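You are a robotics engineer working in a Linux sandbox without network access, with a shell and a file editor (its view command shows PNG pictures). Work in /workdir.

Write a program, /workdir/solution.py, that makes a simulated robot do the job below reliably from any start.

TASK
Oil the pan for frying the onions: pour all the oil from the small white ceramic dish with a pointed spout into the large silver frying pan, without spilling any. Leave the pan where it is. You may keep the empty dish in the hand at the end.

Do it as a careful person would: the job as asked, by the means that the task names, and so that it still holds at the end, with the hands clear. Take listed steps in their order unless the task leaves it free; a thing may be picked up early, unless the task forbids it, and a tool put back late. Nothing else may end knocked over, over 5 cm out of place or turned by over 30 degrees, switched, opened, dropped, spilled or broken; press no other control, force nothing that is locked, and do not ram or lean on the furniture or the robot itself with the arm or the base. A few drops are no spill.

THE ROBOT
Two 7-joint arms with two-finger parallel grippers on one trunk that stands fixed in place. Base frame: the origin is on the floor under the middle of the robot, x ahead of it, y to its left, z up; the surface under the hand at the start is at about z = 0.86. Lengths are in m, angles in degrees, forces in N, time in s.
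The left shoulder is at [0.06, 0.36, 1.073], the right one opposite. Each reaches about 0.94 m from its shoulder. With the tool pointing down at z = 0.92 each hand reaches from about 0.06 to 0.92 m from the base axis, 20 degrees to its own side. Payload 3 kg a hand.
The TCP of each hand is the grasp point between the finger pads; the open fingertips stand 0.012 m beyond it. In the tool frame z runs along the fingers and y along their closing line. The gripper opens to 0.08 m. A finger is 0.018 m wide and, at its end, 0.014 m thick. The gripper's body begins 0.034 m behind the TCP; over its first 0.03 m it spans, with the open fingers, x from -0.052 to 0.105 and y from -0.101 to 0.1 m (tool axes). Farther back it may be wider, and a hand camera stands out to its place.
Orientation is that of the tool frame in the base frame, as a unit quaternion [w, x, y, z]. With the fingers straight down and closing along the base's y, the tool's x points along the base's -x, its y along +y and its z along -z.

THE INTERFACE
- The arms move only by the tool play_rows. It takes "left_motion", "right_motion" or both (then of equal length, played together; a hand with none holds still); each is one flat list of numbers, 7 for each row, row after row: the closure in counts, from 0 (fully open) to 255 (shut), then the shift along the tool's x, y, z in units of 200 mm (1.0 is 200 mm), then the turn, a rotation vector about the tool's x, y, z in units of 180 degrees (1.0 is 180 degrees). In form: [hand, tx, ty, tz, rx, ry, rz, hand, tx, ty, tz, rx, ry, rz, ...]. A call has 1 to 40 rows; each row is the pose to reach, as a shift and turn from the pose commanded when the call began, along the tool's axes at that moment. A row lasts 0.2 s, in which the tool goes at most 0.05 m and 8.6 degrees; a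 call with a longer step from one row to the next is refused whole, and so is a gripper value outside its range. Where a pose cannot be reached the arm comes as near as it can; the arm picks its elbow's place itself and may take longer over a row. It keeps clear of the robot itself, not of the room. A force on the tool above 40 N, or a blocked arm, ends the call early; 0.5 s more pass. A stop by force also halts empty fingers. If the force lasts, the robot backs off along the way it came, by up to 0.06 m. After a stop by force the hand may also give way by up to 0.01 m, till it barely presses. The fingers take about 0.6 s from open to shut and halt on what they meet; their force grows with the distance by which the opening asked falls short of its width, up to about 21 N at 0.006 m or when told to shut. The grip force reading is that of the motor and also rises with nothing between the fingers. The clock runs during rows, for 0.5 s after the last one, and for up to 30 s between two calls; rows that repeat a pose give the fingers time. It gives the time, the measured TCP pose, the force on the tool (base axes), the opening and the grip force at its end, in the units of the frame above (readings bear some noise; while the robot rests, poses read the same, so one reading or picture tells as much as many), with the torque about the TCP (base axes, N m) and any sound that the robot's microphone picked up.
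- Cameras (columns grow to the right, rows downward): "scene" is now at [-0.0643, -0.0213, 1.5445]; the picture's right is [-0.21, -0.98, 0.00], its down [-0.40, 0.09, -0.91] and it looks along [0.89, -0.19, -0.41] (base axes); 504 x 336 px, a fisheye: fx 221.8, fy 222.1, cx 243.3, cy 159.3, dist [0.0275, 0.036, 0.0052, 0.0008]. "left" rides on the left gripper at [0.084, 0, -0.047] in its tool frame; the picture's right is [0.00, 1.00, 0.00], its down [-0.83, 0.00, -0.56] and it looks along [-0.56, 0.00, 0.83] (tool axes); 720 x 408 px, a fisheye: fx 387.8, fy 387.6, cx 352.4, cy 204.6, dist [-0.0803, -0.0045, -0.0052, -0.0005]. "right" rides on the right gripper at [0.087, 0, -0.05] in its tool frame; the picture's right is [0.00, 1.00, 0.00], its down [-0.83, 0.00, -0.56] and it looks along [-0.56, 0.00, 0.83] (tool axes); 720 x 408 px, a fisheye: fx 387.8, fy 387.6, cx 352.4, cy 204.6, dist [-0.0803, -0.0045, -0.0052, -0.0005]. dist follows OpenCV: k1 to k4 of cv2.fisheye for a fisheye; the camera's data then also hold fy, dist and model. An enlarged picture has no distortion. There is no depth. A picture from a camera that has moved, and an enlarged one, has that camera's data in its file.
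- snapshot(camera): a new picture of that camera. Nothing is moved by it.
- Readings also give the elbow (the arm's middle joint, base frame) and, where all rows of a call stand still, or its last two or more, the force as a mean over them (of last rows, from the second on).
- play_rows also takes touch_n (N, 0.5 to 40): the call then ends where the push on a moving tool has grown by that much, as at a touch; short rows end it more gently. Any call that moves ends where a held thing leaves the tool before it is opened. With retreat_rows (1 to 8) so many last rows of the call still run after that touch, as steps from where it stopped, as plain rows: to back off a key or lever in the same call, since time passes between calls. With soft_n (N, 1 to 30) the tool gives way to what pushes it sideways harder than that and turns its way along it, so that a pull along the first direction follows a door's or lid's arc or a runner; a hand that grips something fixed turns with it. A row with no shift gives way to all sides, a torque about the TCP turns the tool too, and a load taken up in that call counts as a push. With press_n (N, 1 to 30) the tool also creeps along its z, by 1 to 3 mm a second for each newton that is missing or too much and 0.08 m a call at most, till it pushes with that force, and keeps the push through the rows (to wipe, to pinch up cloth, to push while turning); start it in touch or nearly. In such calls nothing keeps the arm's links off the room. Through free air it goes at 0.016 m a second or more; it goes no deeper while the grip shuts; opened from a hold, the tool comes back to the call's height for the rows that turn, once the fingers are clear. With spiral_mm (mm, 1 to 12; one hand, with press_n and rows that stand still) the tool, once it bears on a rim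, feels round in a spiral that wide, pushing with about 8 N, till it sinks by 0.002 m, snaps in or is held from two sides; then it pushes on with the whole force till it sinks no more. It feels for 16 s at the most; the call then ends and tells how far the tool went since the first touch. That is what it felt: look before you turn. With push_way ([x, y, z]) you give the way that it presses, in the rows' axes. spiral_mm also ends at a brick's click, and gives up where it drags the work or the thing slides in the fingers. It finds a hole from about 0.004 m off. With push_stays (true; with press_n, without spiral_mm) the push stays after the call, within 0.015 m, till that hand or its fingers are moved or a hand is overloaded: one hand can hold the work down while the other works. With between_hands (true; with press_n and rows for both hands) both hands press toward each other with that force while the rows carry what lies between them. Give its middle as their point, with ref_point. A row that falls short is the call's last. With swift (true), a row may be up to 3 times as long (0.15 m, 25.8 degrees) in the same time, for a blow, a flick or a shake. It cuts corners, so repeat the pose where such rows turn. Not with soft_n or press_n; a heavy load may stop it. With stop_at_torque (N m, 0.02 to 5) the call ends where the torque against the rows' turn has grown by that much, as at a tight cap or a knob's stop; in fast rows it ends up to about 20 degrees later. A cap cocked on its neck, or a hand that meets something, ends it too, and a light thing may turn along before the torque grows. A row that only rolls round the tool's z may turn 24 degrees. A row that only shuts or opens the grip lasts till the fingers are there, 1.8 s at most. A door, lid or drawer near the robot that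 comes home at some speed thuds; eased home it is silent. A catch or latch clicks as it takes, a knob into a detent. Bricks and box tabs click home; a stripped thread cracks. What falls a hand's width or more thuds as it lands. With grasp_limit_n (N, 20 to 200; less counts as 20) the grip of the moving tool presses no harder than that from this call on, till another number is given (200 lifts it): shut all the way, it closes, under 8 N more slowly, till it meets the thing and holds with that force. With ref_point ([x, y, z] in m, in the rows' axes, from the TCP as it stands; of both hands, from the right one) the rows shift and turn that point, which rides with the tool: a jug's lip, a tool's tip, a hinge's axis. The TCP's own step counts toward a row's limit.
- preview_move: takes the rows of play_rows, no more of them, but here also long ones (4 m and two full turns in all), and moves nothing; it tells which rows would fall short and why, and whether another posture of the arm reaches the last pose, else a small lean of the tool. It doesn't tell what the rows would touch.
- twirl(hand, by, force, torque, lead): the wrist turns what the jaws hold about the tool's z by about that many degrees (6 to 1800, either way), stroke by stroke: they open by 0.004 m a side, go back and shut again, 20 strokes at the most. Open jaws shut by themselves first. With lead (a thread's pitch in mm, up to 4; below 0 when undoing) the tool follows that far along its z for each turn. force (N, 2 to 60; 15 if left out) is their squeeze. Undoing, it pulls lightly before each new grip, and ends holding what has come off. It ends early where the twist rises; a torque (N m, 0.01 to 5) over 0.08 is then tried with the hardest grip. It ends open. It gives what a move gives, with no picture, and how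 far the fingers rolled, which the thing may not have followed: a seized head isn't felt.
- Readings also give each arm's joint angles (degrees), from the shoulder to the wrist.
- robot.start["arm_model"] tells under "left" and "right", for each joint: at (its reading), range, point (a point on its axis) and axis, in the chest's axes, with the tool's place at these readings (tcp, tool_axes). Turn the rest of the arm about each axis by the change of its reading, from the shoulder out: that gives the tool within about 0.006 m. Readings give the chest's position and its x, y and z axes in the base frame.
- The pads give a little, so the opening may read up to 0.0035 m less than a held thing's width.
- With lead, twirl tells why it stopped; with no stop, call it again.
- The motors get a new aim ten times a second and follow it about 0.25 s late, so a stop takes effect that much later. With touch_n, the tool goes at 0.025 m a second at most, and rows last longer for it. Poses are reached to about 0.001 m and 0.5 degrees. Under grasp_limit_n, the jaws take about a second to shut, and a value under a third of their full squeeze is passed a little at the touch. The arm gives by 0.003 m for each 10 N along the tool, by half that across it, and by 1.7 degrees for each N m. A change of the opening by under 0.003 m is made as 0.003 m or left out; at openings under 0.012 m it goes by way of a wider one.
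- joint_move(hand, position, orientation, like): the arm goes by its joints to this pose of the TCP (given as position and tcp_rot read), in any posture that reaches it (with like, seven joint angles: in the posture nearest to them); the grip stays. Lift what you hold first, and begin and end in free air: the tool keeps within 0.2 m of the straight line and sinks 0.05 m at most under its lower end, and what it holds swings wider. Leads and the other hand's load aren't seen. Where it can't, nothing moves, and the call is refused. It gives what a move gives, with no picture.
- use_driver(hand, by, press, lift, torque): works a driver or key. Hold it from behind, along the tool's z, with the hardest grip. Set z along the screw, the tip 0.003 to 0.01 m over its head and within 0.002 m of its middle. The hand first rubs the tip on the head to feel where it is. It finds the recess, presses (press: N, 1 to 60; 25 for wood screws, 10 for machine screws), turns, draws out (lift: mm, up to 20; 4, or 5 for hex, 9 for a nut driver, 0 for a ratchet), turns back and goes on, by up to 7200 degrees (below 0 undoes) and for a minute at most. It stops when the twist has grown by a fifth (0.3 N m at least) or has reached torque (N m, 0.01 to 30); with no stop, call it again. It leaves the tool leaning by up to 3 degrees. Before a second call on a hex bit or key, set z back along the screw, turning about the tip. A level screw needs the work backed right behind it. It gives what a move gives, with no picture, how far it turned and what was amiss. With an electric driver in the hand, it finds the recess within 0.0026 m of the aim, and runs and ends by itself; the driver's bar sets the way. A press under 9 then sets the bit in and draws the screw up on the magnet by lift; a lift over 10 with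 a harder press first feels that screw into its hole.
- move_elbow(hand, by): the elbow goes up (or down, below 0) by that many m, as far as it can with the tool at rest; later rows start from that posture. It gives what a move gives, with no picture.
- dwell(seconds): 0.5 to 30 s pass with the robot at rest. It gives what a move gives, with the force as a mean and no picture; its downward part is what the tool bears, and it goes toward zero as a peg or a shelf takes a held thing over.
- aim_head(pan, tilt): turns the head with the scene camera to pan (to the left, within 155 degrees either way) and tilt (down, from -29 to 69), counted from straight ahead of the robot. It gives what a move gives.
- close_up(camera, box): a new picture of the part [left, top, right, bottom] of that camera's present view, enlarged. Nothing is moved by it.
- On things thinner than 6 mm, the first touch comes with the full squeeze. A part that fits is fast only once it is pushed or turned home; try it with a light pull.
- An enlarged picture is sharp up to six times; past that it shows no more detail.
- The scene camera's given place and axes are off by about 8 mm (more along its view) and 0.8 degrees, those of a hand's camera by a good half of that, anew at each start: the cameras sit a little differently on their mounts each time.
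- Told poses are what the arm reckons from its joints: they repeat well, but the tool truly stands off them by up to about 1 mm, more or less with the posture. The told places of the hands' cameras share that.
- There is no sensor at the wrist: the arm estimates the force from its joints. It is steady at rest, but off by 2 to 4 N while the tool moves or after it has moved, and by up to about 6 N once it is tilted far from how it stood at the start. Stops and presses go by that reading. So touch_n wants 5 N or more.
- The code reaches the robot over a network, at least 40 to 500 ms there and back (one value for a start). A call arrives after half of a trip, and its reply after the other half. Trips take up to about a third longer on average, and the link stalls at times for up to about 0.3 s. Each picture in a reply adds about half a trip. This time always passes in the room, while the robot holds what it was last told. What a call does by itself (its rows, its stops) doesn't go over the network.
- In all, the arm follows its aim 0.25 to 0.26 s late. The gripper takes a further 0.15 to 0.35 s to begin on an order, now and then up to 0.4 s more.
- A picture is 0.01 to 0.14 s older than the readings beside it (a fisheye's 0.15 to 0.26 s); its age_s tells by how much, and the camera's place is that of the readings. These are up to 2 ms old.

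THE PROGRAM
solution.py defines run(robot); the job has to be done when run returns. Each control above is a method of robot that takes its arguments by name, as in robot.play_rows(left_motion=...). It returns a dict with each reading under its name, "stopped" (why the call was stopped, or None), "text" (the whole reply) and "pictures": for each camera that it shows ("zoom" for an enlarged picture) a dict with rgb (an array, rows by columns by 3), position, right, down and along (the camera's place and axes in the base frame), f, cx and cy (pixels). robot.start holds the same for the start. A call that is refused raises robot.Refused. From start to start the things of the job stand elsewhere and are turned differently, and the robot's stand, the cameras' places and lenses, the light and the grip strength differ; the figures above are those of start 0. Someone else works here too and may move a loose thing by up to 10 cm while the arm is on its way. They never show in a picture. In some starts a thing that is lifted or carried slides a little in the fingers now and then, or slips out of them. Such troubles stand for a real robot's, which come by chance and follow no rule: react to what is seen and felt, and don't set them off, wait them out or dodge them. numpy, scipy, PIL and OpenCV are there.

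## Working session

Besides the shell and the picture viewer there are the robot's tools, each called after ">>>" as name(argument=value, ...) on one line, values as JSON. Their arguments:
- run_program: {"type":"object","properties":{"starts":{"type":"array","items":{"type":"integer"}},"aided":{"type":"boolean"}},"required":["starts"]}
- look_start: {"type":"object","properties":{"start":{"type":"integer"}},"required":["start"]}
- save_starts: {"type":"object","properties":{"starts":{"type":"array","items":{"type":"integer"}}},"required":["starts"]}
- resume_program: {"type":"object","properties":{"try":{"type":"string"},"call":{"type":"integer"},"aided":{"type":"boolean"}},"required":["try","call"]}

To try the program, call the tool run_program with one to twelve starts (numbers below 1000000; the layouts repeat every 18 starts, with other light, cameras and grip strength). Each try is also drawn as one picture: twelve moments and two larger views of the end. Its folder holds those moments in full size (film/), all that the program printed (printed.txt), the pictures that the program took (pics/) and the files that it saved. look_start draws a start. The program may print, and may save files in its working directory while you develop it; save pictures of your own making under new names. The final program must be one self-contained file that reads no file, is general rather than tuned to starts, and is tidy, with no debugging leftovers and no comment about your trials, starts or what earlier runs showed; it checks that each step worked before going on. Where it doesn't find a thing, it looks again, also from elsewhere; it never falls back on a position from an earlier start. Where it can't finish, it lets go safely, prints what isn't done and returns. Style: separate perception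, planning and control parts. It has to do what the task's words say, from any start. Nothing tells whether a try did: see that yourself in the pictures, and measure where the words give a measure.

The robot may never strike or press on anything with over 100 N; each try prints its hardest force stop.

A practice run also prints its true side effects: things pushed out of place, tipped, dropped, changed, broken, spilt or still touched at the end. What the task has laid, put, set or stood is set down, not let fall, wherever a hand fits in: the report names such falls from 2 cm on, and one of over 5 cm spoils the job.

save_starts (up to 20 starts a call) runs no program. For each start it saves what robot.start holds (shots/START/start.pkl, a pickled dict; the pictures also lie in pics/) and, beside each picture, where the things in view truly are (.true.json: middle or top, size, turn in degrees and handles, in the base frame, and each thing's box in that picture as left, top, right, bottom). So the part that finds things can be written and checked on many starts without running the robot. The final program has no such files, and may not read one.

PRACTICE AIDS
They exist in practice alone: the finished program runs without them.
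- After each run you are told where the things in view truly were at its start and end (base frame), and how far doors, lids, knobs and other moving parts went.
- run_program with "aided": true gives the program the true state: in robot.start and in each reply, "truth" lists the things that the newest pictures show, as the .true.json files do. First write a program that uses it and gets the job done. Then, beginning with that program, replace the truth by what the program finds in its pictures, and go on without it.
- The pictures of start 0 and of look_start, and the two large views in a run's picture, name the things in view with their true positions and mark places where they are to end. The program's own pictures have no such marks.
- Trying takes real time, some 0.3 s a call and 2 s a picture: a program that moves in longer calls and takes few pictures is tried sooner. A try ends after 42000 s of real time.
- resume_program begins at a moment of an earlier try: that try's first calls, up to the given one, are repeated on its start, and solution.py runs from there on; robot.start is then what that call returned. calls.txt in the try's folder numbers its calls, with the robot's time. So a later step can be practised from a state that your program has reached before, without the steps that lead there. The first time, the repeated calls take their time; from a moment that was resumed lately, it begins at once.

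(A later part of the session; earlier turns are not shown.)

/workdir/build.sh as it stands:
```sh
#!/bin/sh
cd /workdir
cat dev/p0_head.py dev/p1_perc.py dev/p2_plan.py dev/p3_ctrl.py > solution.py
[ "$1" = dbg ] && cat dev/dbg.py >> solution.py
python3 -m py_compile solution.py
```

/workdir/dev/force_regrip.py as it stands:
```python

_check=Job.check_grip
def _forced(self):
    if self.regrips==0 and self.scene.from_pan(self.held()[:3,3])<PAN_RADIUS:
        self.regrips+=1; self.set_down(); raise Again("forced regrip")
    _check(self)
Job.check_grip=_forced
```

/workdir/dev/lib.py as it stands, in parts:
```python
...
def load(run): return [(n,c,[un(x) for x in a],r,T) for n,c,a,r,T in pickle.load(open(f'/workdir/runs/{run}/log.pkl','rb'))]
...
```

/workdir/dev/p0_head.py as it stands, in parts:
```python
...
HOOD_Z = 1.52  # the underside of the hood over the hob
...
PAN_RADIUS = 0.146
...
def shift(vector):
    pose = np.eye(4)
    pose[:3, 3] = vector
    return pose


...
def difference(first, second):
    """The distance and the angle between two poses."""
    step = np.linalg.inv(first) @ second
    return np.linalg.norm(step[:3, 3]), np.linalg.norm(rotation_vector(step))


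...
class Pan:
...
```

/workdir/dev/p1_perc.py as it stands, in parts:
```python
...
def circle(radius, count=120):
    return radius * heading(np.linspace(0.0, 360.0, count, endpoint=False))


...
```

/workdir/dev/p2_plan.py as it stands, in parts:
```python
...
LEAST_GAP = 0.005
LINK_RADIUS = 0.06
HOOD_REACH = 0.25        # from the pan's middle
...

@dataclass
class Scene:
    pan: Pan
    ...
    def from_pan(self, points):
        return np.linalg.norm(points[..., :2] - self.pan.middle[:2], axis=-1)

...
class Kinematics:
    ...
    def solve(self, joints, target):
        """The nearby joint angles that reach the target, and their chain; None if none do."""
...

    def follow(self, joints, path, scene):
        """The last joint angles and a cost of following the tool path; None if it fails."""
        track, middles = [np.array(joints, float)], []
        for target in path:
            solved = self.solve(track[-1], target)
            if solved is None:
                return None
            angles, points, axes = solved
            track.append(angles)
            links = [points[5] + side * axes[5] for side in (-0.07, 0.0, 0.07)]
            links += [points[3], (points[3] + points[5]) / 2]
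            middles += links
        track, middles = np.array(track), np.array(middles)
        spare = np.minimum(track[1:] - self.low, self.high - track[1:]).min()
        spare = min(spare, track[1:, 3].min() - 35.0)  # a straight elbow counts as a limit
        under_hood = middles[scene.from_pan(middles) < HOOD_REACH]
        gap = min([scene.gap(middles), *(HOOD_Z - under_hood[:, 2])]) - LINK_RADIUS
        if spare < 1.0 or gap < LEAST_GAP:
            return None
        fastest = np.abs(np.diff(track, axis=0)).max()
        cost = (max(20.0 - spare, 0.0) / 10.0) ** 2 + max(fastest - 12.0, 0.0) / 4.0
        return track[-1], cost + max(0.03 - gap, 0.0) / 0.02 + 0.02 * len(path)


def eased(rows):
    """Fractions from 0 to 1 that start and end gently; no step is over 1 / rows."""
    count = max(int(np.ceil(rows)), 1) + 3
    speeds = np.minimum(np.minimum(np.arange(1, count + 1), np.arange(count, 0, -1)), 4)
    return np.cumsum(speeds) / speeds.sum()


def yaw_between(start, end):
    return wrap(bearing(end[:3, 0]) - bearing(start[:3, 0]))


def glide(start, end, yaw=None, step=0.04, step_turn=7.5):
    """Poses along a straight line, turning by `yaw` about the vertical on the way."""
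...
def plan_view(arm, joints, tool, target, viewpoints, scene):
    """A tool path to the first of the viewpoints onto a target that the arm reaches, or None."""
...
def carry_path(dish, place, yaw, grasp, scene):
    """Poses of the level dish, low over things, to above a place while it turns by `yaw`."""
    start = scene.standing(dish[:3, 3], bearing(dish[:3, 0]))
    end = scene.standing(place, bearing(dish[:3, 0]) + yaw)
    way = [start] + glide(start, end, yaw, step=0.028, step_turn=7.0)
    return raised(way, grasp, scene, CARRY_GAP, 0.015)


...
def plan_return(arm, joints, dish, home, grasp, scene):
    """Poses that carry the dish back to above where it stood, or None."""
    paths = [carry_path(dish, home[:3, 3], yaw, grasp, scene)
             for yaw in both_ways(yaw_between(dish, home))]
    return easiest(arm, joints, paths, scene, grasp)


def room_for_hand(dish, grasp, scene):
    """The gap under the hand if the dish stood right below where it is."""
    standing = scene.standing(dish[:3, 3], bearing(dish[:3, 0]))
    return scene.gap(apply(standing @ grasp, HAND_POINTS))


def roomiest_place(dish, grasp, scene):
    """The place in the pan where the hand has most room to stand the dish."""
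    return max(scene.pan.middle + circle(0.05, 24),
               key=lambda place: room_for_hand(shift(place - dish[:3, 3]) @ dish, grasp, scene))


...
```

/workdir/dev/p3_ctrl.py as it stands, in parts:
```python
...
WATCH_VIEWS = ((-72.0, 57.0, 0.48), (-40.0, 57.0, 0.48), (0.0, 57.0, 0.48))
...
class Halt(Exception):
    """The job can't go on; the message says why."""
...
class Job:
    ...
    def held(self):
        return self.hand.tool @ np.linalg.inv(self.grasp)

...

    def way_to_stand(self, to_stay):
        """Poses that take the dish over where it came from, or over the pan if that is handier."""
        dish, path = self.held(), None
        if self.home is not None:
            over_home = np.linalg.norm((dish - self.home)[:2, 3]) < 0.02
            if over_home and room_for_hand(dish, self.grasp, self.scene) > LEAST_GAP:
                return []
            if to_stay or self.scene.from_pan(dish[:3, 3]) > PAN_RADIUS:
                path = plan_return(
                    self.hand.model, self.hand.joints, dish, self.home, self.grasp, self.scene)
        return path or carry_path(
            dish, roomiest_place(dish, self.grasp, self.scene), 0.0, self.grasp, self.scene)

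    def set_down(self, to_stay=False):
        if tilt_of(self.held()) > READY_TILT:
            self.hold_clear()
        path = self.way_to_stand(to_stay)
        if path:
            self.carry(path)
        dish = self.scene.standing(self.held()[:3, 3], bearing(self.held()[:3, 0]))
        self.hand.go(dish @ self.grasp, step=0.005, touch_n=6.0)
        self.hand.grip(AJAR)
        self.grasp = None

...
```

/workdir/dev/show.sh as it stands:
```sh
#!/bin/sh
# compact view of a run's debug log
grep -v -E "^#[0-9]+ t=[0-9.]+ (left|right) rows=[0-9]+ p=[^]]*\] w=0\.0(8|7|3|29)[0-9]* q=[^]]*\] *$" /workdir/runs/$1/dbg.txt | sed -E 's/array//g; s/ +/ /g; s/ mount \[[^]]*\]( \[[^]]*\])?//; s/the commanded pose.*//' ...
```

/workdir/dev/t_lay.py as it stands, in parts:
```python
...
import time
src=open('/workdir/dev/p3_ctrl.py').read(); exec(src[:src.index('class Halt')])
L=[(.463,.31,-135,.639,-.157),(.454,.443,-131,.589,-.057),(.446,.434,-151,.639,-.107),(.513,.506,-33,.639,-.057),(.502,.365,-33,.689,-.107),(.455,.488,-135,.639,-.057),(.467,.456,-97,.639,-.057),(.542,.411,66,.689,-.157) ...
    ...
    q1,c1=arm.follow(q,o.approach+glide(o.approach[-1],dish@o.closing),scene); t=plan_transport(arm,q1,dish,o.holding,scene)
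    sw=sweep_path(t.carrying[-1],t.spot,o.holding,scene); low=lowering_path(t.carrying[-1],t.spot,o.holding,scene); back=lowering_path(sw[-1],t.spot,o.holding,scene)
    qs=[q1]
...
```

>>> run_program(starts=[1,7,17], aided=true)

```text
start 1: the program ran to its end; ended at 111 s after 64 calls; force stops 0; side effects: none; picture: runs/016_start1/film.png
truly, at the start (base frame, m): oil dish middle [0.454, 0.443, 0.88], turned -131.0 degrees; frying pan middle [0.589, -0.057, 0.905], turned 50.0 degrees; tablespoon middle [0.477, 0.216, 0.869], turned 31.0 degrees; onion bowl middle [0.685, 0.445, 0.895], turned -78.0 degrees; hood filter flap middle [0.634, -0.282, 1.551], turned to 0.2 degrees (shut 0.0, open 80.0)
truly, at the end (base frame, m): oil dish middle [0.482, -0.158, 0.981], turned 124.0 degrees; frying pan middle [0.589, -0.057, 0.905], turned 50.0 degrees; oven mode knob middle [0.332, -0.172, 0.811], turned to 0.0 degrees (shut 0.0, open 120.0); oven temperature knob middle [0.332, -0.057, 0.811], turned to 0.0 degrees (shut 0.0, open 250.0); front left ring knob middle [0.332, -0.288, 0.811], turned to 270.0 degrees (shut 270.0, open 0.0); back left ring knob middle [0.332, -0.36, 0.811], turned to 270.0 degrees (shut 270.0, open 0.0); tablespoon middle [0.477, 0.216, 0.869], turned 31.0 degrees; tomato jug middle [0.855, 0.345, 0.92], turned 75.0 degrees; back right ring knob middle [0.332, -0.432, 0.811], turned to 270.0 degrees (shut 270.0, open 0.0); sunflower oil bottle middle [1.01, 0.2, 0.966], turned -80.0 degrees; top narrow drawer middle [0.55, 0.181, 0.735], slid to 0.0 (shut 0.0, open 0.38); onion bowl middle [0.685, 0.445, 0.895], turned -78.0 degrees; front right ring knob middle [0.332, -0.504, 0.811], turned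 to 270.0 degrees (shut 270.0, open 0.0); vinegar bottle middle [1.025, 0.3, 0.976], turned -105.0 degrees
truly, parts that move: hood filter flap turns from 0 (shut) to 80 (open) degrees: 0.2 at the start, 0.2 to 0.2 on the way, 0.2 at the end; back right ring knob turns from 270 (shut) to 0 (open) degrees: 270 at the start, 270 to 270 on the way, 270 at the end; front right ring knob turns from 270 (shut) to 0 (open) degrees: 270 at the start, 270 to 270 on the way, 270 at the end; back left ring knob turns from 270 (shut) to 0 (open) degrees: 270 at the start, 270 to 270 on the way, 270 at the end; front left ring knob turns from 270 (shut) to 0 (open) degrees: 270 at the start, 270 to 270 on the way, 270 at the end; hood fan button slides from 0 (shut) to 4 (open) mm: -0 at the start, -0 to -0 on the way, -0 at the end; hood light button slides from 0 (shut) to 4 (open) mm: -0 at the start, -0 to -0 on the way, -0 at the end; top narrow drawer slides from 0 (shut) to 380 (open) mm: 0 at the start, 0 to 0 on the way, 0 at the end
Starting again: forced regrip.
Done: the oil is in the pan, and the empty dish is in the right hand.

start 7: the program ran to its end; ended at 58 s after 32 calls; force stops 0; side effects: none; picture: runs/016_start7/film.png
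truly, at the start (base frame, m): oil dish middle [0.542, 0.411, 0.88], turned 66.0 degrees; frying pan middle [0.689, -0.157, 0.905], turned 50.0 degrees; onion bowl middle [0.785, 0.345, 0.895], turned -78.0 degrees; tablespoon middle [0.577, 0.116, 0.869], turned 31.0 degrees
truly, at the end (base frame, m): oil dish middle [0.617, -0.286, 0.884], turned -152.0 degrees; frying pan middle [0.689, -0.157, 0.905], turned 50.0 degrees; oven mode knob middle [0.432, -0.272, 0.811], turned to 0.0 degrees (shut 0.0, open 120.0); oven temperature knob middle [0.432, -0.157, 0.811], turned to 0.0 degrees (shut 0.0, open 250.0); front left ring knob middle [0.432, -0.388, 0.811], turned to 270.0 degrees (shut 270.0, open 0.0); back left ring knob middle [0.432, -0.46, 0.811], turned to 270.0 degrees (shut 270.0, open 0.0); back right ring knob middle [0.432, -0.532, 0.811], turned to 270.0 degrees (shut 270.0, open 0.0); tablespoon middle [0.577, 0.116, 0.869], turned 31.0 degrees; front right ring knob middle [0.432, -0.604, 0.811], turned to 270.0 degrees (shut 270.0, open 0.0); top narrow drawer middle [0.65, 0.08, 0.735], slid to 0.0 (shut 0.0, open 0.38); hood filter flap middle [0.734, -0.382, 1.551], turned to 0.2 degrees (shut 0.0, open 80.0); hood light button middle [0.553, -0.498, 1.607], slid to -0.0 (shut 0.0, open 0.004); hood fan button middle [0.553, -0.6, 1.607], slid to -0.0 (shut 0.0, open 0.004)
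truly, parts that move: back left ring knob turns from 270 (shut) to 0 (open) degrees: 270 at the start, 270 to 270 on the way, 270 at the end; front left ring knob turns from 270 (shut) to 0 (open) degrees: 270 at the start, 270 to 270 on the way, 270 at the end; back right ring knob turns from 270 (shut) to 0 (open) degrees: 270 at the start, 270 to 270 on the way, 270 at the end; front right ring knob turns from 270 (shut) to 0 (open) degrees: 270 at the start, 270 to 270 on the way, 270 at the end; oven mode knob turns from 0 (shut) to 120 (open) degrees: 0 at the start, 0 to 0 on the way, 0 at the end; hood filter flap turns from 0 (shut) to 80 (open) degrees: 0.2 at the start, 0.2 to 0.2 on the way, 0.2 at the end; hood light button slides from 0 (shut) to 4 (open) mm: -0 at the start, -0 to -0 on the way, -0 at the end; hood fan button slides from 0 (shut) to 4 (open) mm: -0 at the start, -0 to -0 on the way, -0 at the end
Starting again: forced regrip.
Not done: the oil is not all poured, because the left arm could not get beside the pan.

start 17: the program ran to its end; ended at 108 s after 62 calls; force stops 0; side effects: none; picture: runs/016_start17/film.png
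truly, at the start (base frame, m): oil dish middle [0.6, 0.338, 0.88], turned 167.0 degrees; frying pan middle [0.689, -0.107, 0.905], turned 50.0 degrees; hood filter flap middle [0.734, -0.332, 1.551], turned to 0.2 degrees (shut 0.0, open 80.0); tablespoon middle [0.577, 0.166, 0.869], turned 31.0 degrees; hood light button middle [0.553, -0.448, 1.607], slid to -0.0 (shut 0.0, open 0.004)
truly, at the end (base frame, m): oil dish middle [0.568, -0.201, 0.976], turned 121.0 degrees; frying pan middle [0.689, -0.107, 0.905], turned 50.0 degrees; oven mode knob middle [0.432, -0.222, 0.811], turned to 0.0 degrees (shut 0.0, open 120.0); front left ring knob middle [0.432, -0.338, 0.811], turned to 270.0 degrees (shut 270.0, open 0.0); oven temperature knob middle [0.432, -0.107, 0.811], turned to 0.0 degrees (shut 0.0, open 250.0); back left ring knob middle [0.432, -0.41, 0.811], turned to 270.0 degrees (shut 270.0, open 0.0); tablespoon middle [0.577, 0.166, 0.869], turned 31.0 degrees; back right ring knob middle [0.432, -0.482, 0.811], turned to 270.0 degrees (shut 270.0, open 0.0); front right ring knob middle [0.432, -0.554, 0.811], turned to 270.0 degrees (shut 270.0, open 0.0); top narrow drawer middle [0.65, 0.13, 0.735], slid to 0.0 (shut 0.0, open 0.38); onion bowl middle [0.785, 0.395, 0.895], turned -78.0 degrees
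truly, parts that move: hood filter flap turns from 0 (shut) to 80 (open) degrees: 0.2 at the start, 0.2 to 0.2 on the way, 0.2 at the end; hood light button slides from 0 (shut) to 4 (open) mm: -0 at the start, -0 to -0 on the way, -0 at the end; back right ring knob turns from 270 (shut) to 0 (open) degrees: 270 at the start, 270 to 270 on the way, 270 at the end; back left ring knob turns from 270 (shut) to 0 (open) degrees: 270 at the start, 270 to 270 on the way, 270 at the end; front right ring knob turns from 270 (shut) to 0 (open) degrees: 270 at the start, 270 to 270 on the way, 270 at the end; front left ring knob turns from 270 (shut) to 0 (open) degrees: 270 at the start, 270 to 270 on the way, 270 at the end; oven mode knob turns from 0 (shut) to 120 (open) degrees: 0 at the start, 0 to 0 on the way, 0 at the end; hood fan button slides from 0 (shut) to 4 (open) mm: -0 at the start, -0 to -0 on the way, -0 at the end
Starting again: forced regrip.
Done: the oil is in the pan, and the empty dish is in the right hand.
```

```bash
cd /workdir && dev/show.sh 016_start7 170 | tail -9; echo; sed -n '/^#3[0-9] /,$p' runs/016_start17/dbg.txt | sed -E 's/array//g; s/ +/ /g; s/ mount \[[^]]*\]( \[[^]]*\])?//' | cut -c1-150
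```

```text
 spot_pan [ 0.626 -0.244 0.921]
#23 t=36.8 left rows=6 p=[0.5686, 0.3841, 0.9289] w=0.0042 q=[ -3 7 4 132 -22 45 67] 
 track_in_hand sup 0.78 moved [4.591 5.1 ] depth 1.4 tilt 2 err [0.156 0.604 0.366] yaw 5 tilt 2/2
#25 t=47.2 left rows=39 p=[0.6383, -0.1577, 0.9422] w=0.0038 q=[ 13 59 45 61 -24 69 -119] 
 track_in_hand sup 0.69 moved [1.247 2.734] depth 0.4 tilt 2 err [-0.206 -1.071 0.762] yaw 4 tilt 2/1
 spot_pan [ 0.622 -0.248 0.921]
#28 t=50.8 left rows=11 p=[0.6121, -0.2466, 0.9379] w=0.0038 q=[ 35 74 39 26 -24 80 -118] 
 track_in_hand sup 0.74 moved [0.093 0.758] depth 0.2 tilt 0 err [-1.455 -1.827 0.167] yaw 3 tilt 0/1
#30 t=53.9 left rows=10 p=[0.6121, -0.2461, 0.9041] w=0.0038 q=[ 32 71 36 38 -21 72 -118] 

#30 t=54.9 left rows=10 p=[0.6252, -0.1784, 0.8979] w=0.0043 q=[ 41 60 10 51 -21 74 -137] 
#31 t=56.6 left rows=4 p=[0.6251, -0.1784, 0.8979] w=0.03 q=[ 41 60 10 51 -21 74 -137] 
#32 t=58.6 left rows=7 p=[0.6246, -0.1784, 0.9803] w=0.03 q=[ 42 56 11 45 -21 83 -139] 
#33 t=62.8 left rows=18 p=[0.5883, 0.1163, 1.1702] w=0.08 q=[ 15 -2 4 111 23 64 -74] 
 spot_pan [ 0.622 -0.182 0.921]
#35 t=66.1 right rows=13 p=[0.5825, -0.16, 1.1154] w=0.08 q=[ 34 6 -14 103 1 80 -1] 
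 spot_dishes [(([ 0.629, -0.135]), 180)]
#37 t=69.6 right rows=10 p=[0.6308, -0.1364, 1.0636] w=0.08 q=[ 34 22 -21 89 19 86 34] 
 spot_dishes [(([ 0.633, -0.139]), -174)]
#39 t=73.8 right rows=16 p=[0.6103, -0.1793, 1.0361] w=0.08 q=[ 31 6 -14 117 5 55 -52] 
 spot_dishes [(([ 0.627, -0.141]), -174)]
 measure_dish [ 0.63 -0.142 0.904] -174 sup 0.94 err [-0.91 0.032 -0.011] yaw 0 tilt 0/0
 spot_pan [ 0.62 -0.184 0.921]
 plan_pinch 6.8 at 90 tilt 11
#42 t=79.8 right rows=20 p=[0.6408, -0.1959, 0.9863] w=0.03 q=[ 18 16 -6 111 15 56 -182] 
 refine_dish sup 0.80 moved [0.456 0.16 ] err [-1.044 -0.411 0.063] yaw 0 tilt 0/0
#44 t=82.1 right rows=7 p=[0.6369, -0.1854, 0.93] w=0.03 q=[ 18 20 -4 114 17 49 -183] 
 refine_dish sup 0.79 moved [0.08 0.265] err [-0.978 -0.416 0.093] yaw -0 tilt 0/0
#46 t=84.1 right rows=6 p=[0.6336, -0.1805, 0.8981] w=0.03 q=[ 18 23 -3 114 18 46 -184] 
 refine_dish sup 0.87 moved [0.145 0.048] err [-1.075 -0.313 0.09 ] yaw -0 tilt 0/0
#48 t=86.0 right rows=4 p=[0.6336, -0.1805, 0.8984] w=0.0043 q=[ 18 23 -3 114 18 46 -184] 
 spot_pan [ 0.62 -0.18 0.921]
#50 t=87.9 right rows=6 p=[0.6332, -0.1805, 0.9327] w=0.0039 q=[ 18 19 -3 114 16 49 -182] 
 track_in_hand sup 0.96 moved [3.594 0.758] depth 2.2 tilt 0 err [-1.54 0.708 0.117] yaw -1 tilt 0/1
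#52 t=92.4 right rows=17 p=[0.6087, -0.2556, 0.9361] w=0.0039 q=[ 22 9 -12 131 15 31 -119] 
 track_in_hand sup 0.85 moved [3.292 6.25 ] depth -0.9 tilt 3 err [-0.246 1.454 -1.436] yaw 2 tilt 3/1
 spot_pan [ 0.62 -0.18 0.921]
#55 t=94.7 right rows=7 p=[0.6111, -0.2504, 0.9348] w=0.0039 q=[ 38 10 -26 135 -20 22 -88] 
 track_in_hand sup 0.91 moved [0.805 0.441] depth -1.5 tilt 15 err [-0.007 1.17 -1.448] yaw 3 tilt 15/17
#57 t=101.4 right rows=29 p=[0.5808, -0.2024, 1.0185] w=0.0039 q=[ 74 23 -35 131 -91 87 -26] 
 track_in_hand sup 0.90 moved [1.7 0.517] depth -2.3 tilt 100 err [ 2.26 -1.665 -0.427] yaw -11 tilt 100/102
#59 t=105.9 right rows=18 p=[0.6113, -0.252, 0.9339] w=0.0039 q=[ 39 10 -27 135 -20 22 -88] 
 track_in_hand sup 0.85 moved [0.565 0.432] depth -1.3 tilt 15 err [-0.092 1.079 -2.307] yaw 4 tilt 15/17
 oil_edge 0.01665444578975439
#61 t=108.3 right rows=8 p=[0.5356, -0.2225, 1.0021] w=0.0035 q=[ 39 -9 -24 142 -4 35 -99] 
 track_in_hand sup 0.76 moved [6.678 1.273] depth -7.3 tilt 1 err [ 0.125 0.992 -1.32 ] yaw 1 tilt 1/1
```

View /workdir/runs/016_start17/film.png

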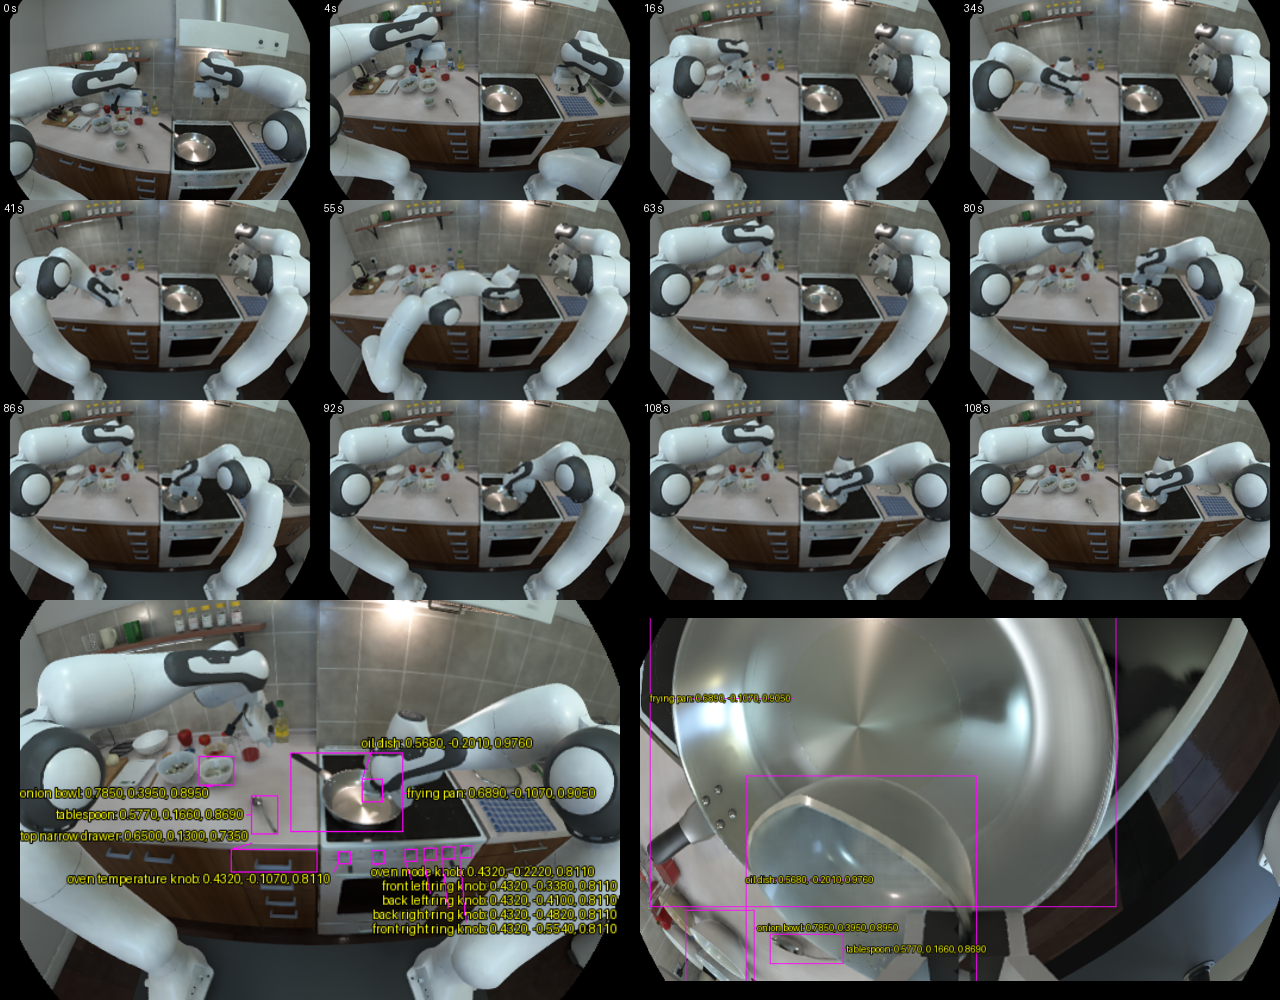

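```bash
cd /workdir && python3 - <<'EOF'
p='dev/p2_plan.py'; s=open(p).read()
old=s[s.index("    def follow(self"):s.index("def eased")]
s=s.replace(old,'''    def spare(self, joints):
        """The degrees left to the nearest limit; a straight elbow counts as one."""
        return min(*(joints - self.low), *(self.high - joints), joints[3] - 35.0)

    def follow(self, joints, path, scene):
        """The last joint angles and a cost of following the tool path; None if it fails.

        An arm that starts too near a limit may leave it.
        """
        track, middles = [np.array(joints, float)], []
        for target in path:
            solved = self.solve(track[-1], target)
            if solved is None:
                return None
            angles, points, axes = solved
            track.append(angles)
            middles += [points[5] + side * axes[5] for side in (-0.07, 0.0, 0.07)]
            middles += [points[3], (points[3] + points[5]) / 2]
        middles = np.array(middles)
        spare = min(self.spare(angles) for angles in track[1:])
        under_hood = middles[scene.from_pan(middles) < HOOD_REACH]
        gap = min([scene.gap(middles), *(HOOD_Z - under_hood[:, 2])]) - LINK_RADIUS
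        if spare < min(1.0, self.spare(track[0]) - 2.0) or gap < LEAST_GAP:
            return None
        fastest = np.abs(np.diff(track, axis=0)).max()
        cost = (max(20.0 - spare, 0.0) / 10.0) ** 2 + max(fastest - 12.0, 0.0) / 4.0
        return track[-1], cost + max(0.03 - gap, 0.0) / 0.02 + 0.02 * len(path)


''')
old=s[s.index("def roomiest_place"):s.index("@dataclass\nclass Transport")]
s=s.replace(old,'''def plan_stand_in_pan(arm, joints, dish, grasp, scene):
    """Poses that carry the dish over the roomiest place in the pan that the arm can leave."""
    paths = [carry_path(dish, place, yaw, grasp, scene)
             for place in scene.pan.middle + circle(0.05, 12) for yaw in (0.0, -40.0, 40.0)]
    paths.sort(key=lambda path: 0.0003 * len(path) - room_for_hand(path[-1], grasp, scene))
    for path in paths:
        leaving = shift(0.05 * Z) @ path[-1]
        if arm.follow(joints, [pose @ grasp for pose in path + [leaving]], scene):
            return path
    return None


''')
open(p,'w').write(s)
p='dev/p3_ctrl.py'; s=open(p).read()
old=s[s.index("    def way_to_stand"):s.index("    def set_down")]
s=s.replace(old,'''    def way_to_stand(self, to_stay):
        """Poses that take the dish over where it came from, or over the pan if that is handier."""
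        arm, joints, dish = self.hand.model, self.hand.joints, self.held()
        over_home = self.home is not None and np.linalg.norm((dish - self.home)[:2, 3]) < 0.02
        if over_home and room_for_hand(dish, self.grasp, self.scene) > LEAST_GAP:
            return []
        path = None
        if self.home is not None:
            path = plan_return(arm, joints, dish, self.home, self.grasp, self.scene)
        if path is None or (not to_stay and self.scene.from_pan(dish[:3, 3]) < PAN_RADIUS):
            path = plan_stand_in_pan(arm, joints, dish, self.grasp, self.scene) or path
        if path is None:
            raise Halt("the arm has no way to set the dish down")
        return path

''')
open(p,'w').write(s)
EOF
./build.sh dbg; cd dev; python3 - <<'EOF'
s=open('t_lay.py').read()
s=s[:s.index("    sw=sweep_path")]+'''    q2=arm.follow(q1,[p@o.holding for p in t.turning+t.carrying],scene)[0]
    t0=time.time(); g=shift(0.01*Z)@o.holding; d=t.carrying[-1]@shift(-0.01*Z); out=[]
    for g,d in ((o.holding,t.carrying[-1]),(g,d)):
        p=plan_stand_in_pan(arm,q2,d,g,scene)
        out.append(p and (round(room_for_hand(p[-1],g,scene)*1e3),len(p),round(yaw_between(d,p[-1]))))
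    tool=p[-1]@g; q3=arm.follow(q2,[x@g for x in p],scene)[0]; up=glide(tool,shift(.045*Z)@tool); f=arm.follow(q3,up,scene)
    w=f and plan_view(arm,f[0],up[-1],scene.pan.middle,WATCH_VIEWS,scene)
    print(i,out,'here',round(room_for_hand(d,g,scene)*1e3),bool(w),round(time.time()-t0,1),flush=True)
'''
open('t_stand.py','w').write(s)
EOF
python3 t_stand.py
```

```text
0 [(38, 10, -40), (48, 10, -40)] here -13 True 0.2
1 [(40, 10, 40), (50, 10, 40)] here 2 True 0.1
2 [(36, 10, -40), (46, 10, -40)] here -2 True 0.1
3 [(36, 10, 40), (46, 10, 40)] here -4 True 0.1
4 [(38, 10, 40), (48, 10, 40)] here -12 True 0.1
5 [(38, 8, 0), (48, 8, 0)] here 2 True 0.1
6 [(39, 10, 40), (49, 10, 40)] here 2 True 0.1
7 [(31, 10, 40), (41, 10, 40)] here -14 True 0.1
8 [(38, 8, 0), (48, 8, 0)] here -14 True 0.1
9 [(36, 10, -40), (46, 10, -40)] here -12 True 0.1
10 [(36, 10, -40), (46, 10, -40)] here -12 True 0.1
11 [(40, 10, 40), (50, 10, 40)] here 2 True 0.1
12 [(42, 10, -40), (48, 8, 0)] here -13 True 0.1
13 [(38, 10, 40), (48, 10, 40)] here -12 True 0.1
14 [(40, 10, 40), (50, 10, 40)] here 2 True 0.1
15 [(39, 10, -40), (49, 10, -40)] here -14 True 0.1
16 [(39, 10, 40), (49, 10, 40)] here 2 True 0.1
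17 [(43, 5, 0), (53, 5, 0)] here 19 True 0.1
```

```bash
cd /workdir && python3 - <<'EOF'
p='dev/p2_plan.py'; s=open(p).read()
old=s[s.index("def plan_stand_in_pan"):s.index("    for path in paths:\n        leaving")]
s=s.replace(old,'''def plan_stand_in_pan(arm, joints, dish, grasp, scene):
    """Poses that carry the dish over a near place in the pan with room for the hand, or None."""
    paths = [carry_path(dish, place, 0.0, grasp, scene)
             for place in scene.pan.middle + circle(0.045, 24)]
    paths.sort(key=lambda path: 0.05 * difference(dish, path[-1])[0]
               - min(room_for_hand(path[-1], grasp, scene), 0.025))
''')
open(p,'w').write(s)
EOF
./build.sh dbg; cd dev; python3 t_stand.py; cat > force_moved.py <<'EOF'

_find_dish=Job.find_dish; _find_pan=Job.find_pan; _once={'dish':True,'pan':True}; _plan=Job.plan
def _fd(self):
    d=_find_dish(self)
    if _once['dish']:
        _once['dish']=False; d=shift([0.045,-0.06,0])@d; self.last_place=d[:3,3]
    return d
def _pl(self):
    if _once['pan'] and self.grasp is not None:
        _once['pan']=False; o=np.array([-0.05,0.07,0]); self.scene.pan=Pan(self.scene.pan.middle+o,self.scene.pan.handle_bearing); self.pan_seen=self.pan_seen+o
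    return _plan(self)
Job.find_dish=_fd; Job.plan=_pl
EOF
cd ..; cat dev/force_regrip.py dev/force_moved.py >> solution.py
```

```text
0 [(34, 8, 0), (44, 8, 0)] here -13 True 0.1
1 [(30, 7, 0), (40, 7, 0)] here 2 True 0.1
2 [(34, 8, 0), (44, 8, 0)] here -2 True 0.1
3 [(26, 7, 0), (36, 7, 0)] here -4 True 0.1
4 [(32, 7, 0), (42, 7, 0)] here -12 True 0.1
5 [(32, 7, 0), (33, 7, 0)] here 2 True 0.1
6 [(32, 8, 0), (42, 8, 0)] here 2 True 0.1
7 [(21, 8, 0), (31, 8, 0)] here -14 True 0.1
8 [(34, 8, 0), (27, 7, 0)] here -14 True 0.1
9 [(34, 7, 0), (44, 7, 0)] here -12 True 0.1
10 [(34, 7, 0), (44, 7, 0)] here -12 True 0.1
11 [(30, 7, 0), (28, 7, 0)] here 2 True 0.1
12 [(33, 8, 0), (25, 8, 0)] here -13 True 0.1
13 [(32, 7, 0), (42, 7, 0)] here -12 True 0.1
14 [(30, 8, 0), (28, 7, 0)] here 2 True 0.1
15 [(34, 8, 0), (44, 8, 0)] here -14 True 0.1
16 [(32, 8, 0), (42, 8, 0)] here 2 True 0.1
17 [(36, 5, 0), (46, 5, 0)] here 19 True 0.1
```

```bash
cd /workdir/dev && python3 - <<'EOF'
import pickle,glob,os,numpy as np,json
for run in sorted(glob.glob('/workdir/runs/*')):
    f=run+'/log.pkl'
    if not os.path.exists(f): continue
    try: L=pickle.load(open(f,'rb'))
    except Exception as e: continue
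    s=int(run.split('start')[1])%18; first={}
    for g in glob.glob(f'/workdir/shots/{s}/pics/*.true.json'):
        d=json.load(open(g)); d=d if isinstance(d,list) else d.get('things',d)
        for t in d: first[t['name']]=np.array(t['centre'])
    moved={}
    try:
        for e in L:
            for n,t in e[4].items():
                if n=='n' or 'centre' not in t: continue
                c=np.array(t['centre']); first.setdefault(n,c)
                if n=='oil dish' and e[0] not in('measure_dish',): continue
                if np.linalg.norm(c-first[n])>0.006: moved.setdefault(n,(e[1],np.round(c-first[n],3).tolist()))
    except Exception as ex: print(run,'fmt'); continue
    print(os.path.basename(run),moved)
EOF
```

```text
011_start1 {}
011_start7 {}
012_start10 {}
012_start2 {}
012_start3 {}
012_start4 {'lid': (75, [0.015, 0.1, 0.02])}
012_start5 {}
012_start6 {}
012_start8 {}
012_start9 {}
013_start0 {}
013_start10 {}
013_start4 {'oil dish': (35, [0.036, -0.124, 0.0])}
014_start11 {}
014_start12 {}
014_start13 {}
014_start14 {'oil dish': (35, [0.007, -0.023, 0.0])}
014_start15 {}
014_start16 {}
014_start17 {}
015_start12 {}
015_start17 {}
016_start1 {'oil dish': (40, [0.086, -0.636, 0.004])}
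016_start17 {'oil dish': (40, [0.026, -0.481, 0.004])}
016_start7 {}
```

>>> run_program(starts=[7,9], aided=true)

```text
start 7: the program ran to its end; ended at 81 s after 42 calls; force stops 0; side effects: none; picture: runs/017_start7/film.png
truly, at the start (base frame, m): oil dish middle [0.542, 0.411, 0.88], turned 66.0 degrees; frying pan middle [0.689, -0.157, 0.905], turned 50.0 degrees; onion bowl middle [0.785, 0.345, 0.895], turned -78.0 degrees; tablespoon middle [0.577, 0.116, 0.869], turned 31.0 degrees
truly, at the end (base frame, m): oil dish middle [0.541, 0.411, 0.88], turned 68.0 degrees; frying pan middle [0.714, -0.195, 0.905], turned 71.0 degrees; onion bowl middle [0.785, 0.345, 0.895], turned -78.0 degrees; tablespoon middle [0.577, 0.116, 0.869], turned 31.0 degrees; aubergine bowl middle [0.8, 0.535, 0.903], turned -90.0 degrees; pepper bowl middle [0.945, 0.4, 0.89], turned -60.0 degrees; back right ring knob middle [0.432, -0.532, 0.811], turned to 270.0 degrees (shut 270.0, open 0.0); front right ring knob middle [0.432, -0.604, 0.811], turned to 270.0 degrees (shut 270.0, open 0.0); top narrow drawer middle [0.65, 0.08, 0.735], slid to 0.0 (shut 0.0, open 0.38); back left ring knob middle [0.432, -0.46, 0.811], turned to 270.0 degrees (shut 270.0, open 0.0); tomato jug middle [0.955, 0.245, 0.92], turned 75.0 degrees; front left ring knob middle [0.432, -0.388, 0.811], turned to 270.0 degrees (shut 270.0, open 0.0); hood filter flap middle [0.734, -0.382, 1.551], turned to 0.2 degrees (shut 0.0, open 80.0); hood light button middle [0.553, -0.498, 1.607], slid to -0.0 (shut 0.0, open 0.004); hood fan button middle [0.553, -0.6, 1.607], slid to -0.0 (shut 0.0, open 0.004); salt cellar middle [0.965, 0.555, 0.879], turned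 -90.0 degrees
truly, parts that move: back left ring knob turns from 270 (shut) to 0 (open) degrees: 270 at the start, 270 to 270 on the way, 270 at the end; front left ring knob turns from 270 (shut) to 0 (open) degrees: 270 at the start, 270 to 270 on the way, 270 at the end; back right ring knob turns from 270 (shut) to 0 (open) degrees: 270 at the start, 270 to 270 on the way, 270 at the end; front right ring knob turns from 270 (shut) to 0 (open) degrees: 270 at the start, 270 to 270 on the way, 270 at the end; oven mode knob turns from 0 (shut) to 120 (open) degrees: 0 at the start, 0 to 0 on the way, 0 at the end; hood filter flap turns from 0 (shut) to 80 (open) degrees: 0.2 at the start, 0.2 to 0.2 on the way, 0.2 at the end; hood light button slides from 0 (shut) to 4 (open) mm: -0 at the start, -0 to -0 on the way, -0 at the end; hood fan button slides from 0 (shut) to 4 (open) mm: -0 at the start, -0 to -0 on the way, -0 at the end
Starting again: the dish is no longer where it was.
Not done: the oil is not all poured, because the arm was stopped with the dish in its hand.

start 9: the program ran to its end; ended at 81 s after 45 calls; force stops 0; side effects: pan was pushed out of place; picture: runs/017_start9/film.png
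truly, at the start (base frame, m): oil dish middle [0.503, 0.295, 0.88], turned -8.0 degrees; frying pan middle [0.639, -0.107, 0.905], turned 50.0 degrees; tablespoon middle [0.527, 0.166, 0.869], turned 31.0 degrees; hood filter flap middle [0.684, -0.332, 1.551], turned to 0.2 degrees (shut 0.0, open 80.0); onion bowl middle [0.735, 0.395, 0.895], turned -78.0 degrees
truly, at the end (base frame, m): oil dish middle [0.499, 0.294, 0.88], turned -8.0 degrees; frying pan middle [0.65, -0.158, 0.905], turned 59.0 degrees; tablespoon middle [0.527, 0.166, 0.869], turned 31.0 degrees; onion bowl middle [0.735, 0.395, 0.895], turned -78.0 degrees; top narrow drawer middle [0.6, 0.13, 0.735], slid to 0.0 (shut 0.0, open 0.38); back right ring knob middle [0.382, -0.482, 0.811], turned to 270.0 degrees (shut 270.0, open 0.0); front right ring knob middle [0.382, -0.554, 0.811], turned to 270.0 degrees (shut 270.0, open 0.0); oven temperature knob middle [0.382, -0.107, 0.811], turned to 0.0 degrees (shut 0.0, open 250.0); tomato jug middle [0.905, 0.295, 0.92], turned 75.0 degrees; second narrow drawer middle [0.6, 0.13, 0.595], slid to 0.0 (shut 0.0, open 0.38); back left ring knob middle [0.382, -0.41, 0.811], turned to 270.0 degrees (shut 270.0, open 0.0); aubergine bowl middle [0.75, 0.585, 0.903], turned -90.0 degrees; hood filter flap middle [0.684, -0.332, 1.551], turned to 0.2 degrees (shut 0.0, open 80.0); front left ring knob middle [0.382, -0.338, 0.811], turned to 270.0 degrees (shut 270.0, open 0.0); hood fan button middle [0.503, -0.55, 1.607], slid to -0.0 (shut 0.0, open 0.004); hood light button middle [0.503, -0.448, 1.607], slid to -0.0 (shut 0.0, open 0.004)
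truly, parts that move: hood filter flap turns from 0 (shut) to 80 (open) degrees: 0.2 at the start, 0.2 to 0.2 on the way, 0.2 at the end; back right ring knob turns from 270 (shut) to 0 (open) degrees: 270 at the start, 270 to 270 on the way, 270 at the end; back left ring knob turns from 270 (shut) to 0 (open) degrees: 270 at the start, 270 to 270 on the way, 270 at the end; front right ring knob turns from 270 (shut) to 0 (open) degrees: 270 at the start, 270 to 270 on the way, 270 at the end; front left ring knob turns from 270 (shut) to 0 (open) degrees: 270 at the start, 270 to 270 on the way, 270 at the end; oven mode knob turns from 0 (shut) to 120 (open) degrees: 0 at the start, 0 to 0 on the way, 0 at the end; hood light button slides from 0 (shut) to 4 (open) mm: -0 at the start, -0 to -0 on the way, -0 at the end; hood fan button slides from 0 (shut) to 4 (open) mm: -0 at the start, -0 to -0 on the way, -0 at the end
Starting again: the dish is no longer where it was.
Not done: the oil is not all poured, because the pan is no longer to be seen.
```

```bash
cd /workdir && dev/show.sh 017_start7 190 | tail -22; echo; dev/show.sh 017_start9 190 | tail -24
```

```text
 spot_pan [ 0.626 -0.244 0.921]
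 plan_pinch 3.0 at -105 tilt 15
 refine_dish sup 0.32 moved [2.053 0.328] err [ 44.483 -57.654 -0.081] yaw 0 tilt 0/0
 spot_dishes [(([0.541, 0.411]), 66)]
 spot_bowls [0.924 0.398]/0.056 [0.81 0.539]/0.092 [0.78 0.347]/0.072 [0.888 0.269]/0.056 [0.774 0.743]/0.104
 spot_dishes [(([0.543, 0.409]), 66)]
 spot_dishes [(([0.541, 0.409]), 66)]
 measure_dish [0.54 0.407 0.9 ] 66 sup 0.86 err [-0.392 0.466 -0.071] yaw -0 tilt 1/0
 spot_pan [ 0.626 -0.244 0.921]
 plan_pinch 3.0 at -105 tilt 15
 refine_dish sup 0.99 moved [0.249 0.054] err [-0.509 0.639 0.057] yaw -0 tilt 1/0
 refine_dish sup 0.78 moved [0.094 0.203] err [-0.484 0.688 0.131] yaw 0 tilt 1/0
 refine_dish sup 0.79 moved [0.091 0.053] err [-0.402 0.657 0.127] yaw 0 tilt 1/0
#32 t=54.0 left rows=4 p=[0.5681, 0.3835, 0.8942] w=0.0042 q=[ -6 11 7 133 -25 41 70] 
 spot_pan [ 0.626 -0.244 0.921]
#34 t=56.1 left rows=6 p=[0.5682, 0.3833, 0.929] w=0.0042 q=[ -6 7 7 133 -22 45 68] 
 track_in_hand sup 0.74 moved [0.599 0.596] depth 6.3 tilt 0 err [-1.169 0.014 0.329] yaw -0 tilt 0/0
#36 t=65.4 left rows=36 p=[0.5857, -0.0978, 0.9413] w=0.0067 q=[ -1 40 46 99 -21 44 -97] 
 track_in_hand sup 0.39 moved [2.545 3.488] depth 6.5 tilt 5 err [ 4.497 1.69 -9.18 ] yaw 0 tilt 5/13
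#38 t=73.7 left rows=36 p=[0.5677, 0.385, 0.932] w=0.0042 q=[ -4 7 6 132 -23 47 67] 
 track_in_hand sup 0.83 moved [ 4.689 10.624] depth 10.5 tilt 5 err [-1.39 0.273 0.037] yaw 8 tilt 5/5
#40 t=77.2 left rows=12 p=[0.5674, 0.3839, 0.8897] w=0.0042 q=[ -6 12 6 131 -18 43 63] 

 plan_pinch 2.5 at -105 tilt 15
 refine_dish sup 0.20 moved [1.205 0.707] err [ 44.052 -62.413 -0.186] yaw -1 tilt 0/0
 spot_dishes [(([0.5 , 0.292]), -6)]
 spot_bowls [0.874 0.438]/0.056 [0.763 0.588]/0.092 [0.73 0.39]/0.076 [0.838 0.303]/0.056 [ 0.541 -0.096]/0.096
 spot_dishes [(([0.498, 0.294]), -6)]
 spot_dishes [(([0.5 , 0.294]), -12)]
 measure_dish [0.497 0.295 0.9 ] -8 sup 0.94 err [-0.692 -0.985 0.037] yaw -0 tilt 0/0
 spot_pan [ 0.562 -0.184 0.921]
 plan_pinch 2.7 at -90 tilt 15
 refine_dish sup 0.90 moved [0.226 0.034] err [-0.644 -0.892 0.236] yaw -0 tilt 0/0
 refine_dish sup 0.88 moved [0.147 0.233] err [-0.743 -0.823 0.33 ] yaw 0 tilt 0/0
 refine_dish sup 0.85 moved [0.108 0.001] err [-0.727 -0.83 0.437] yaw 0 tilt 0/0
#32 t=54.8 left rows=4 p=[0.4928, 0.258, 0.8948] w=0.0042 q=[-12 0 25 152 -32 23 34] 
 spot_pan [ 0.562 -0.184 0.921]
#34 t=57.3 left rows=6 p=[0.492, 0.2585, 0.9287] w=0.0042 q=[ -9 -7 24 153 -20 26 24] 
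 track_in_hand sup 0.81 moved [2.085 1.666] depth 4.8 tilt 1 err [ 2.131 0.493 -0.466] yaw -1 tilt 1/1
#36 t=64.4 left rows=27 p=[0.5468, -0.0593, 0.9405] w=0.0042 q=[ 4 26 37 113 -5 38 -105] 
 track_in_hand sup 1.00 moved [1.826 3.64 ] depth 5.9 tilt 3 err [-0.268 -0.924 0.452] yaw -0 tilt 3/3
 spot_pan None
 spot_pan None
 spot_pan None
#41 t=72.7 left rows=27 p=[0.4902, 0.2588, 0.9286] w=0.0042 q=[ -4 -5 19 150 -18 33 22] 
 track_in_hand sup 0.86 moved [2.166 4.168] depth 4.3 tilt 2 err [ 3.12 1.52 -1.317] yaw 3 tilt 2/1
#43 t=76.2 left rows=10 p=[0.49, 0.2581, 0.8956] w=0.0042 q=[ -4 0 19 149 -20 31 24] 
```

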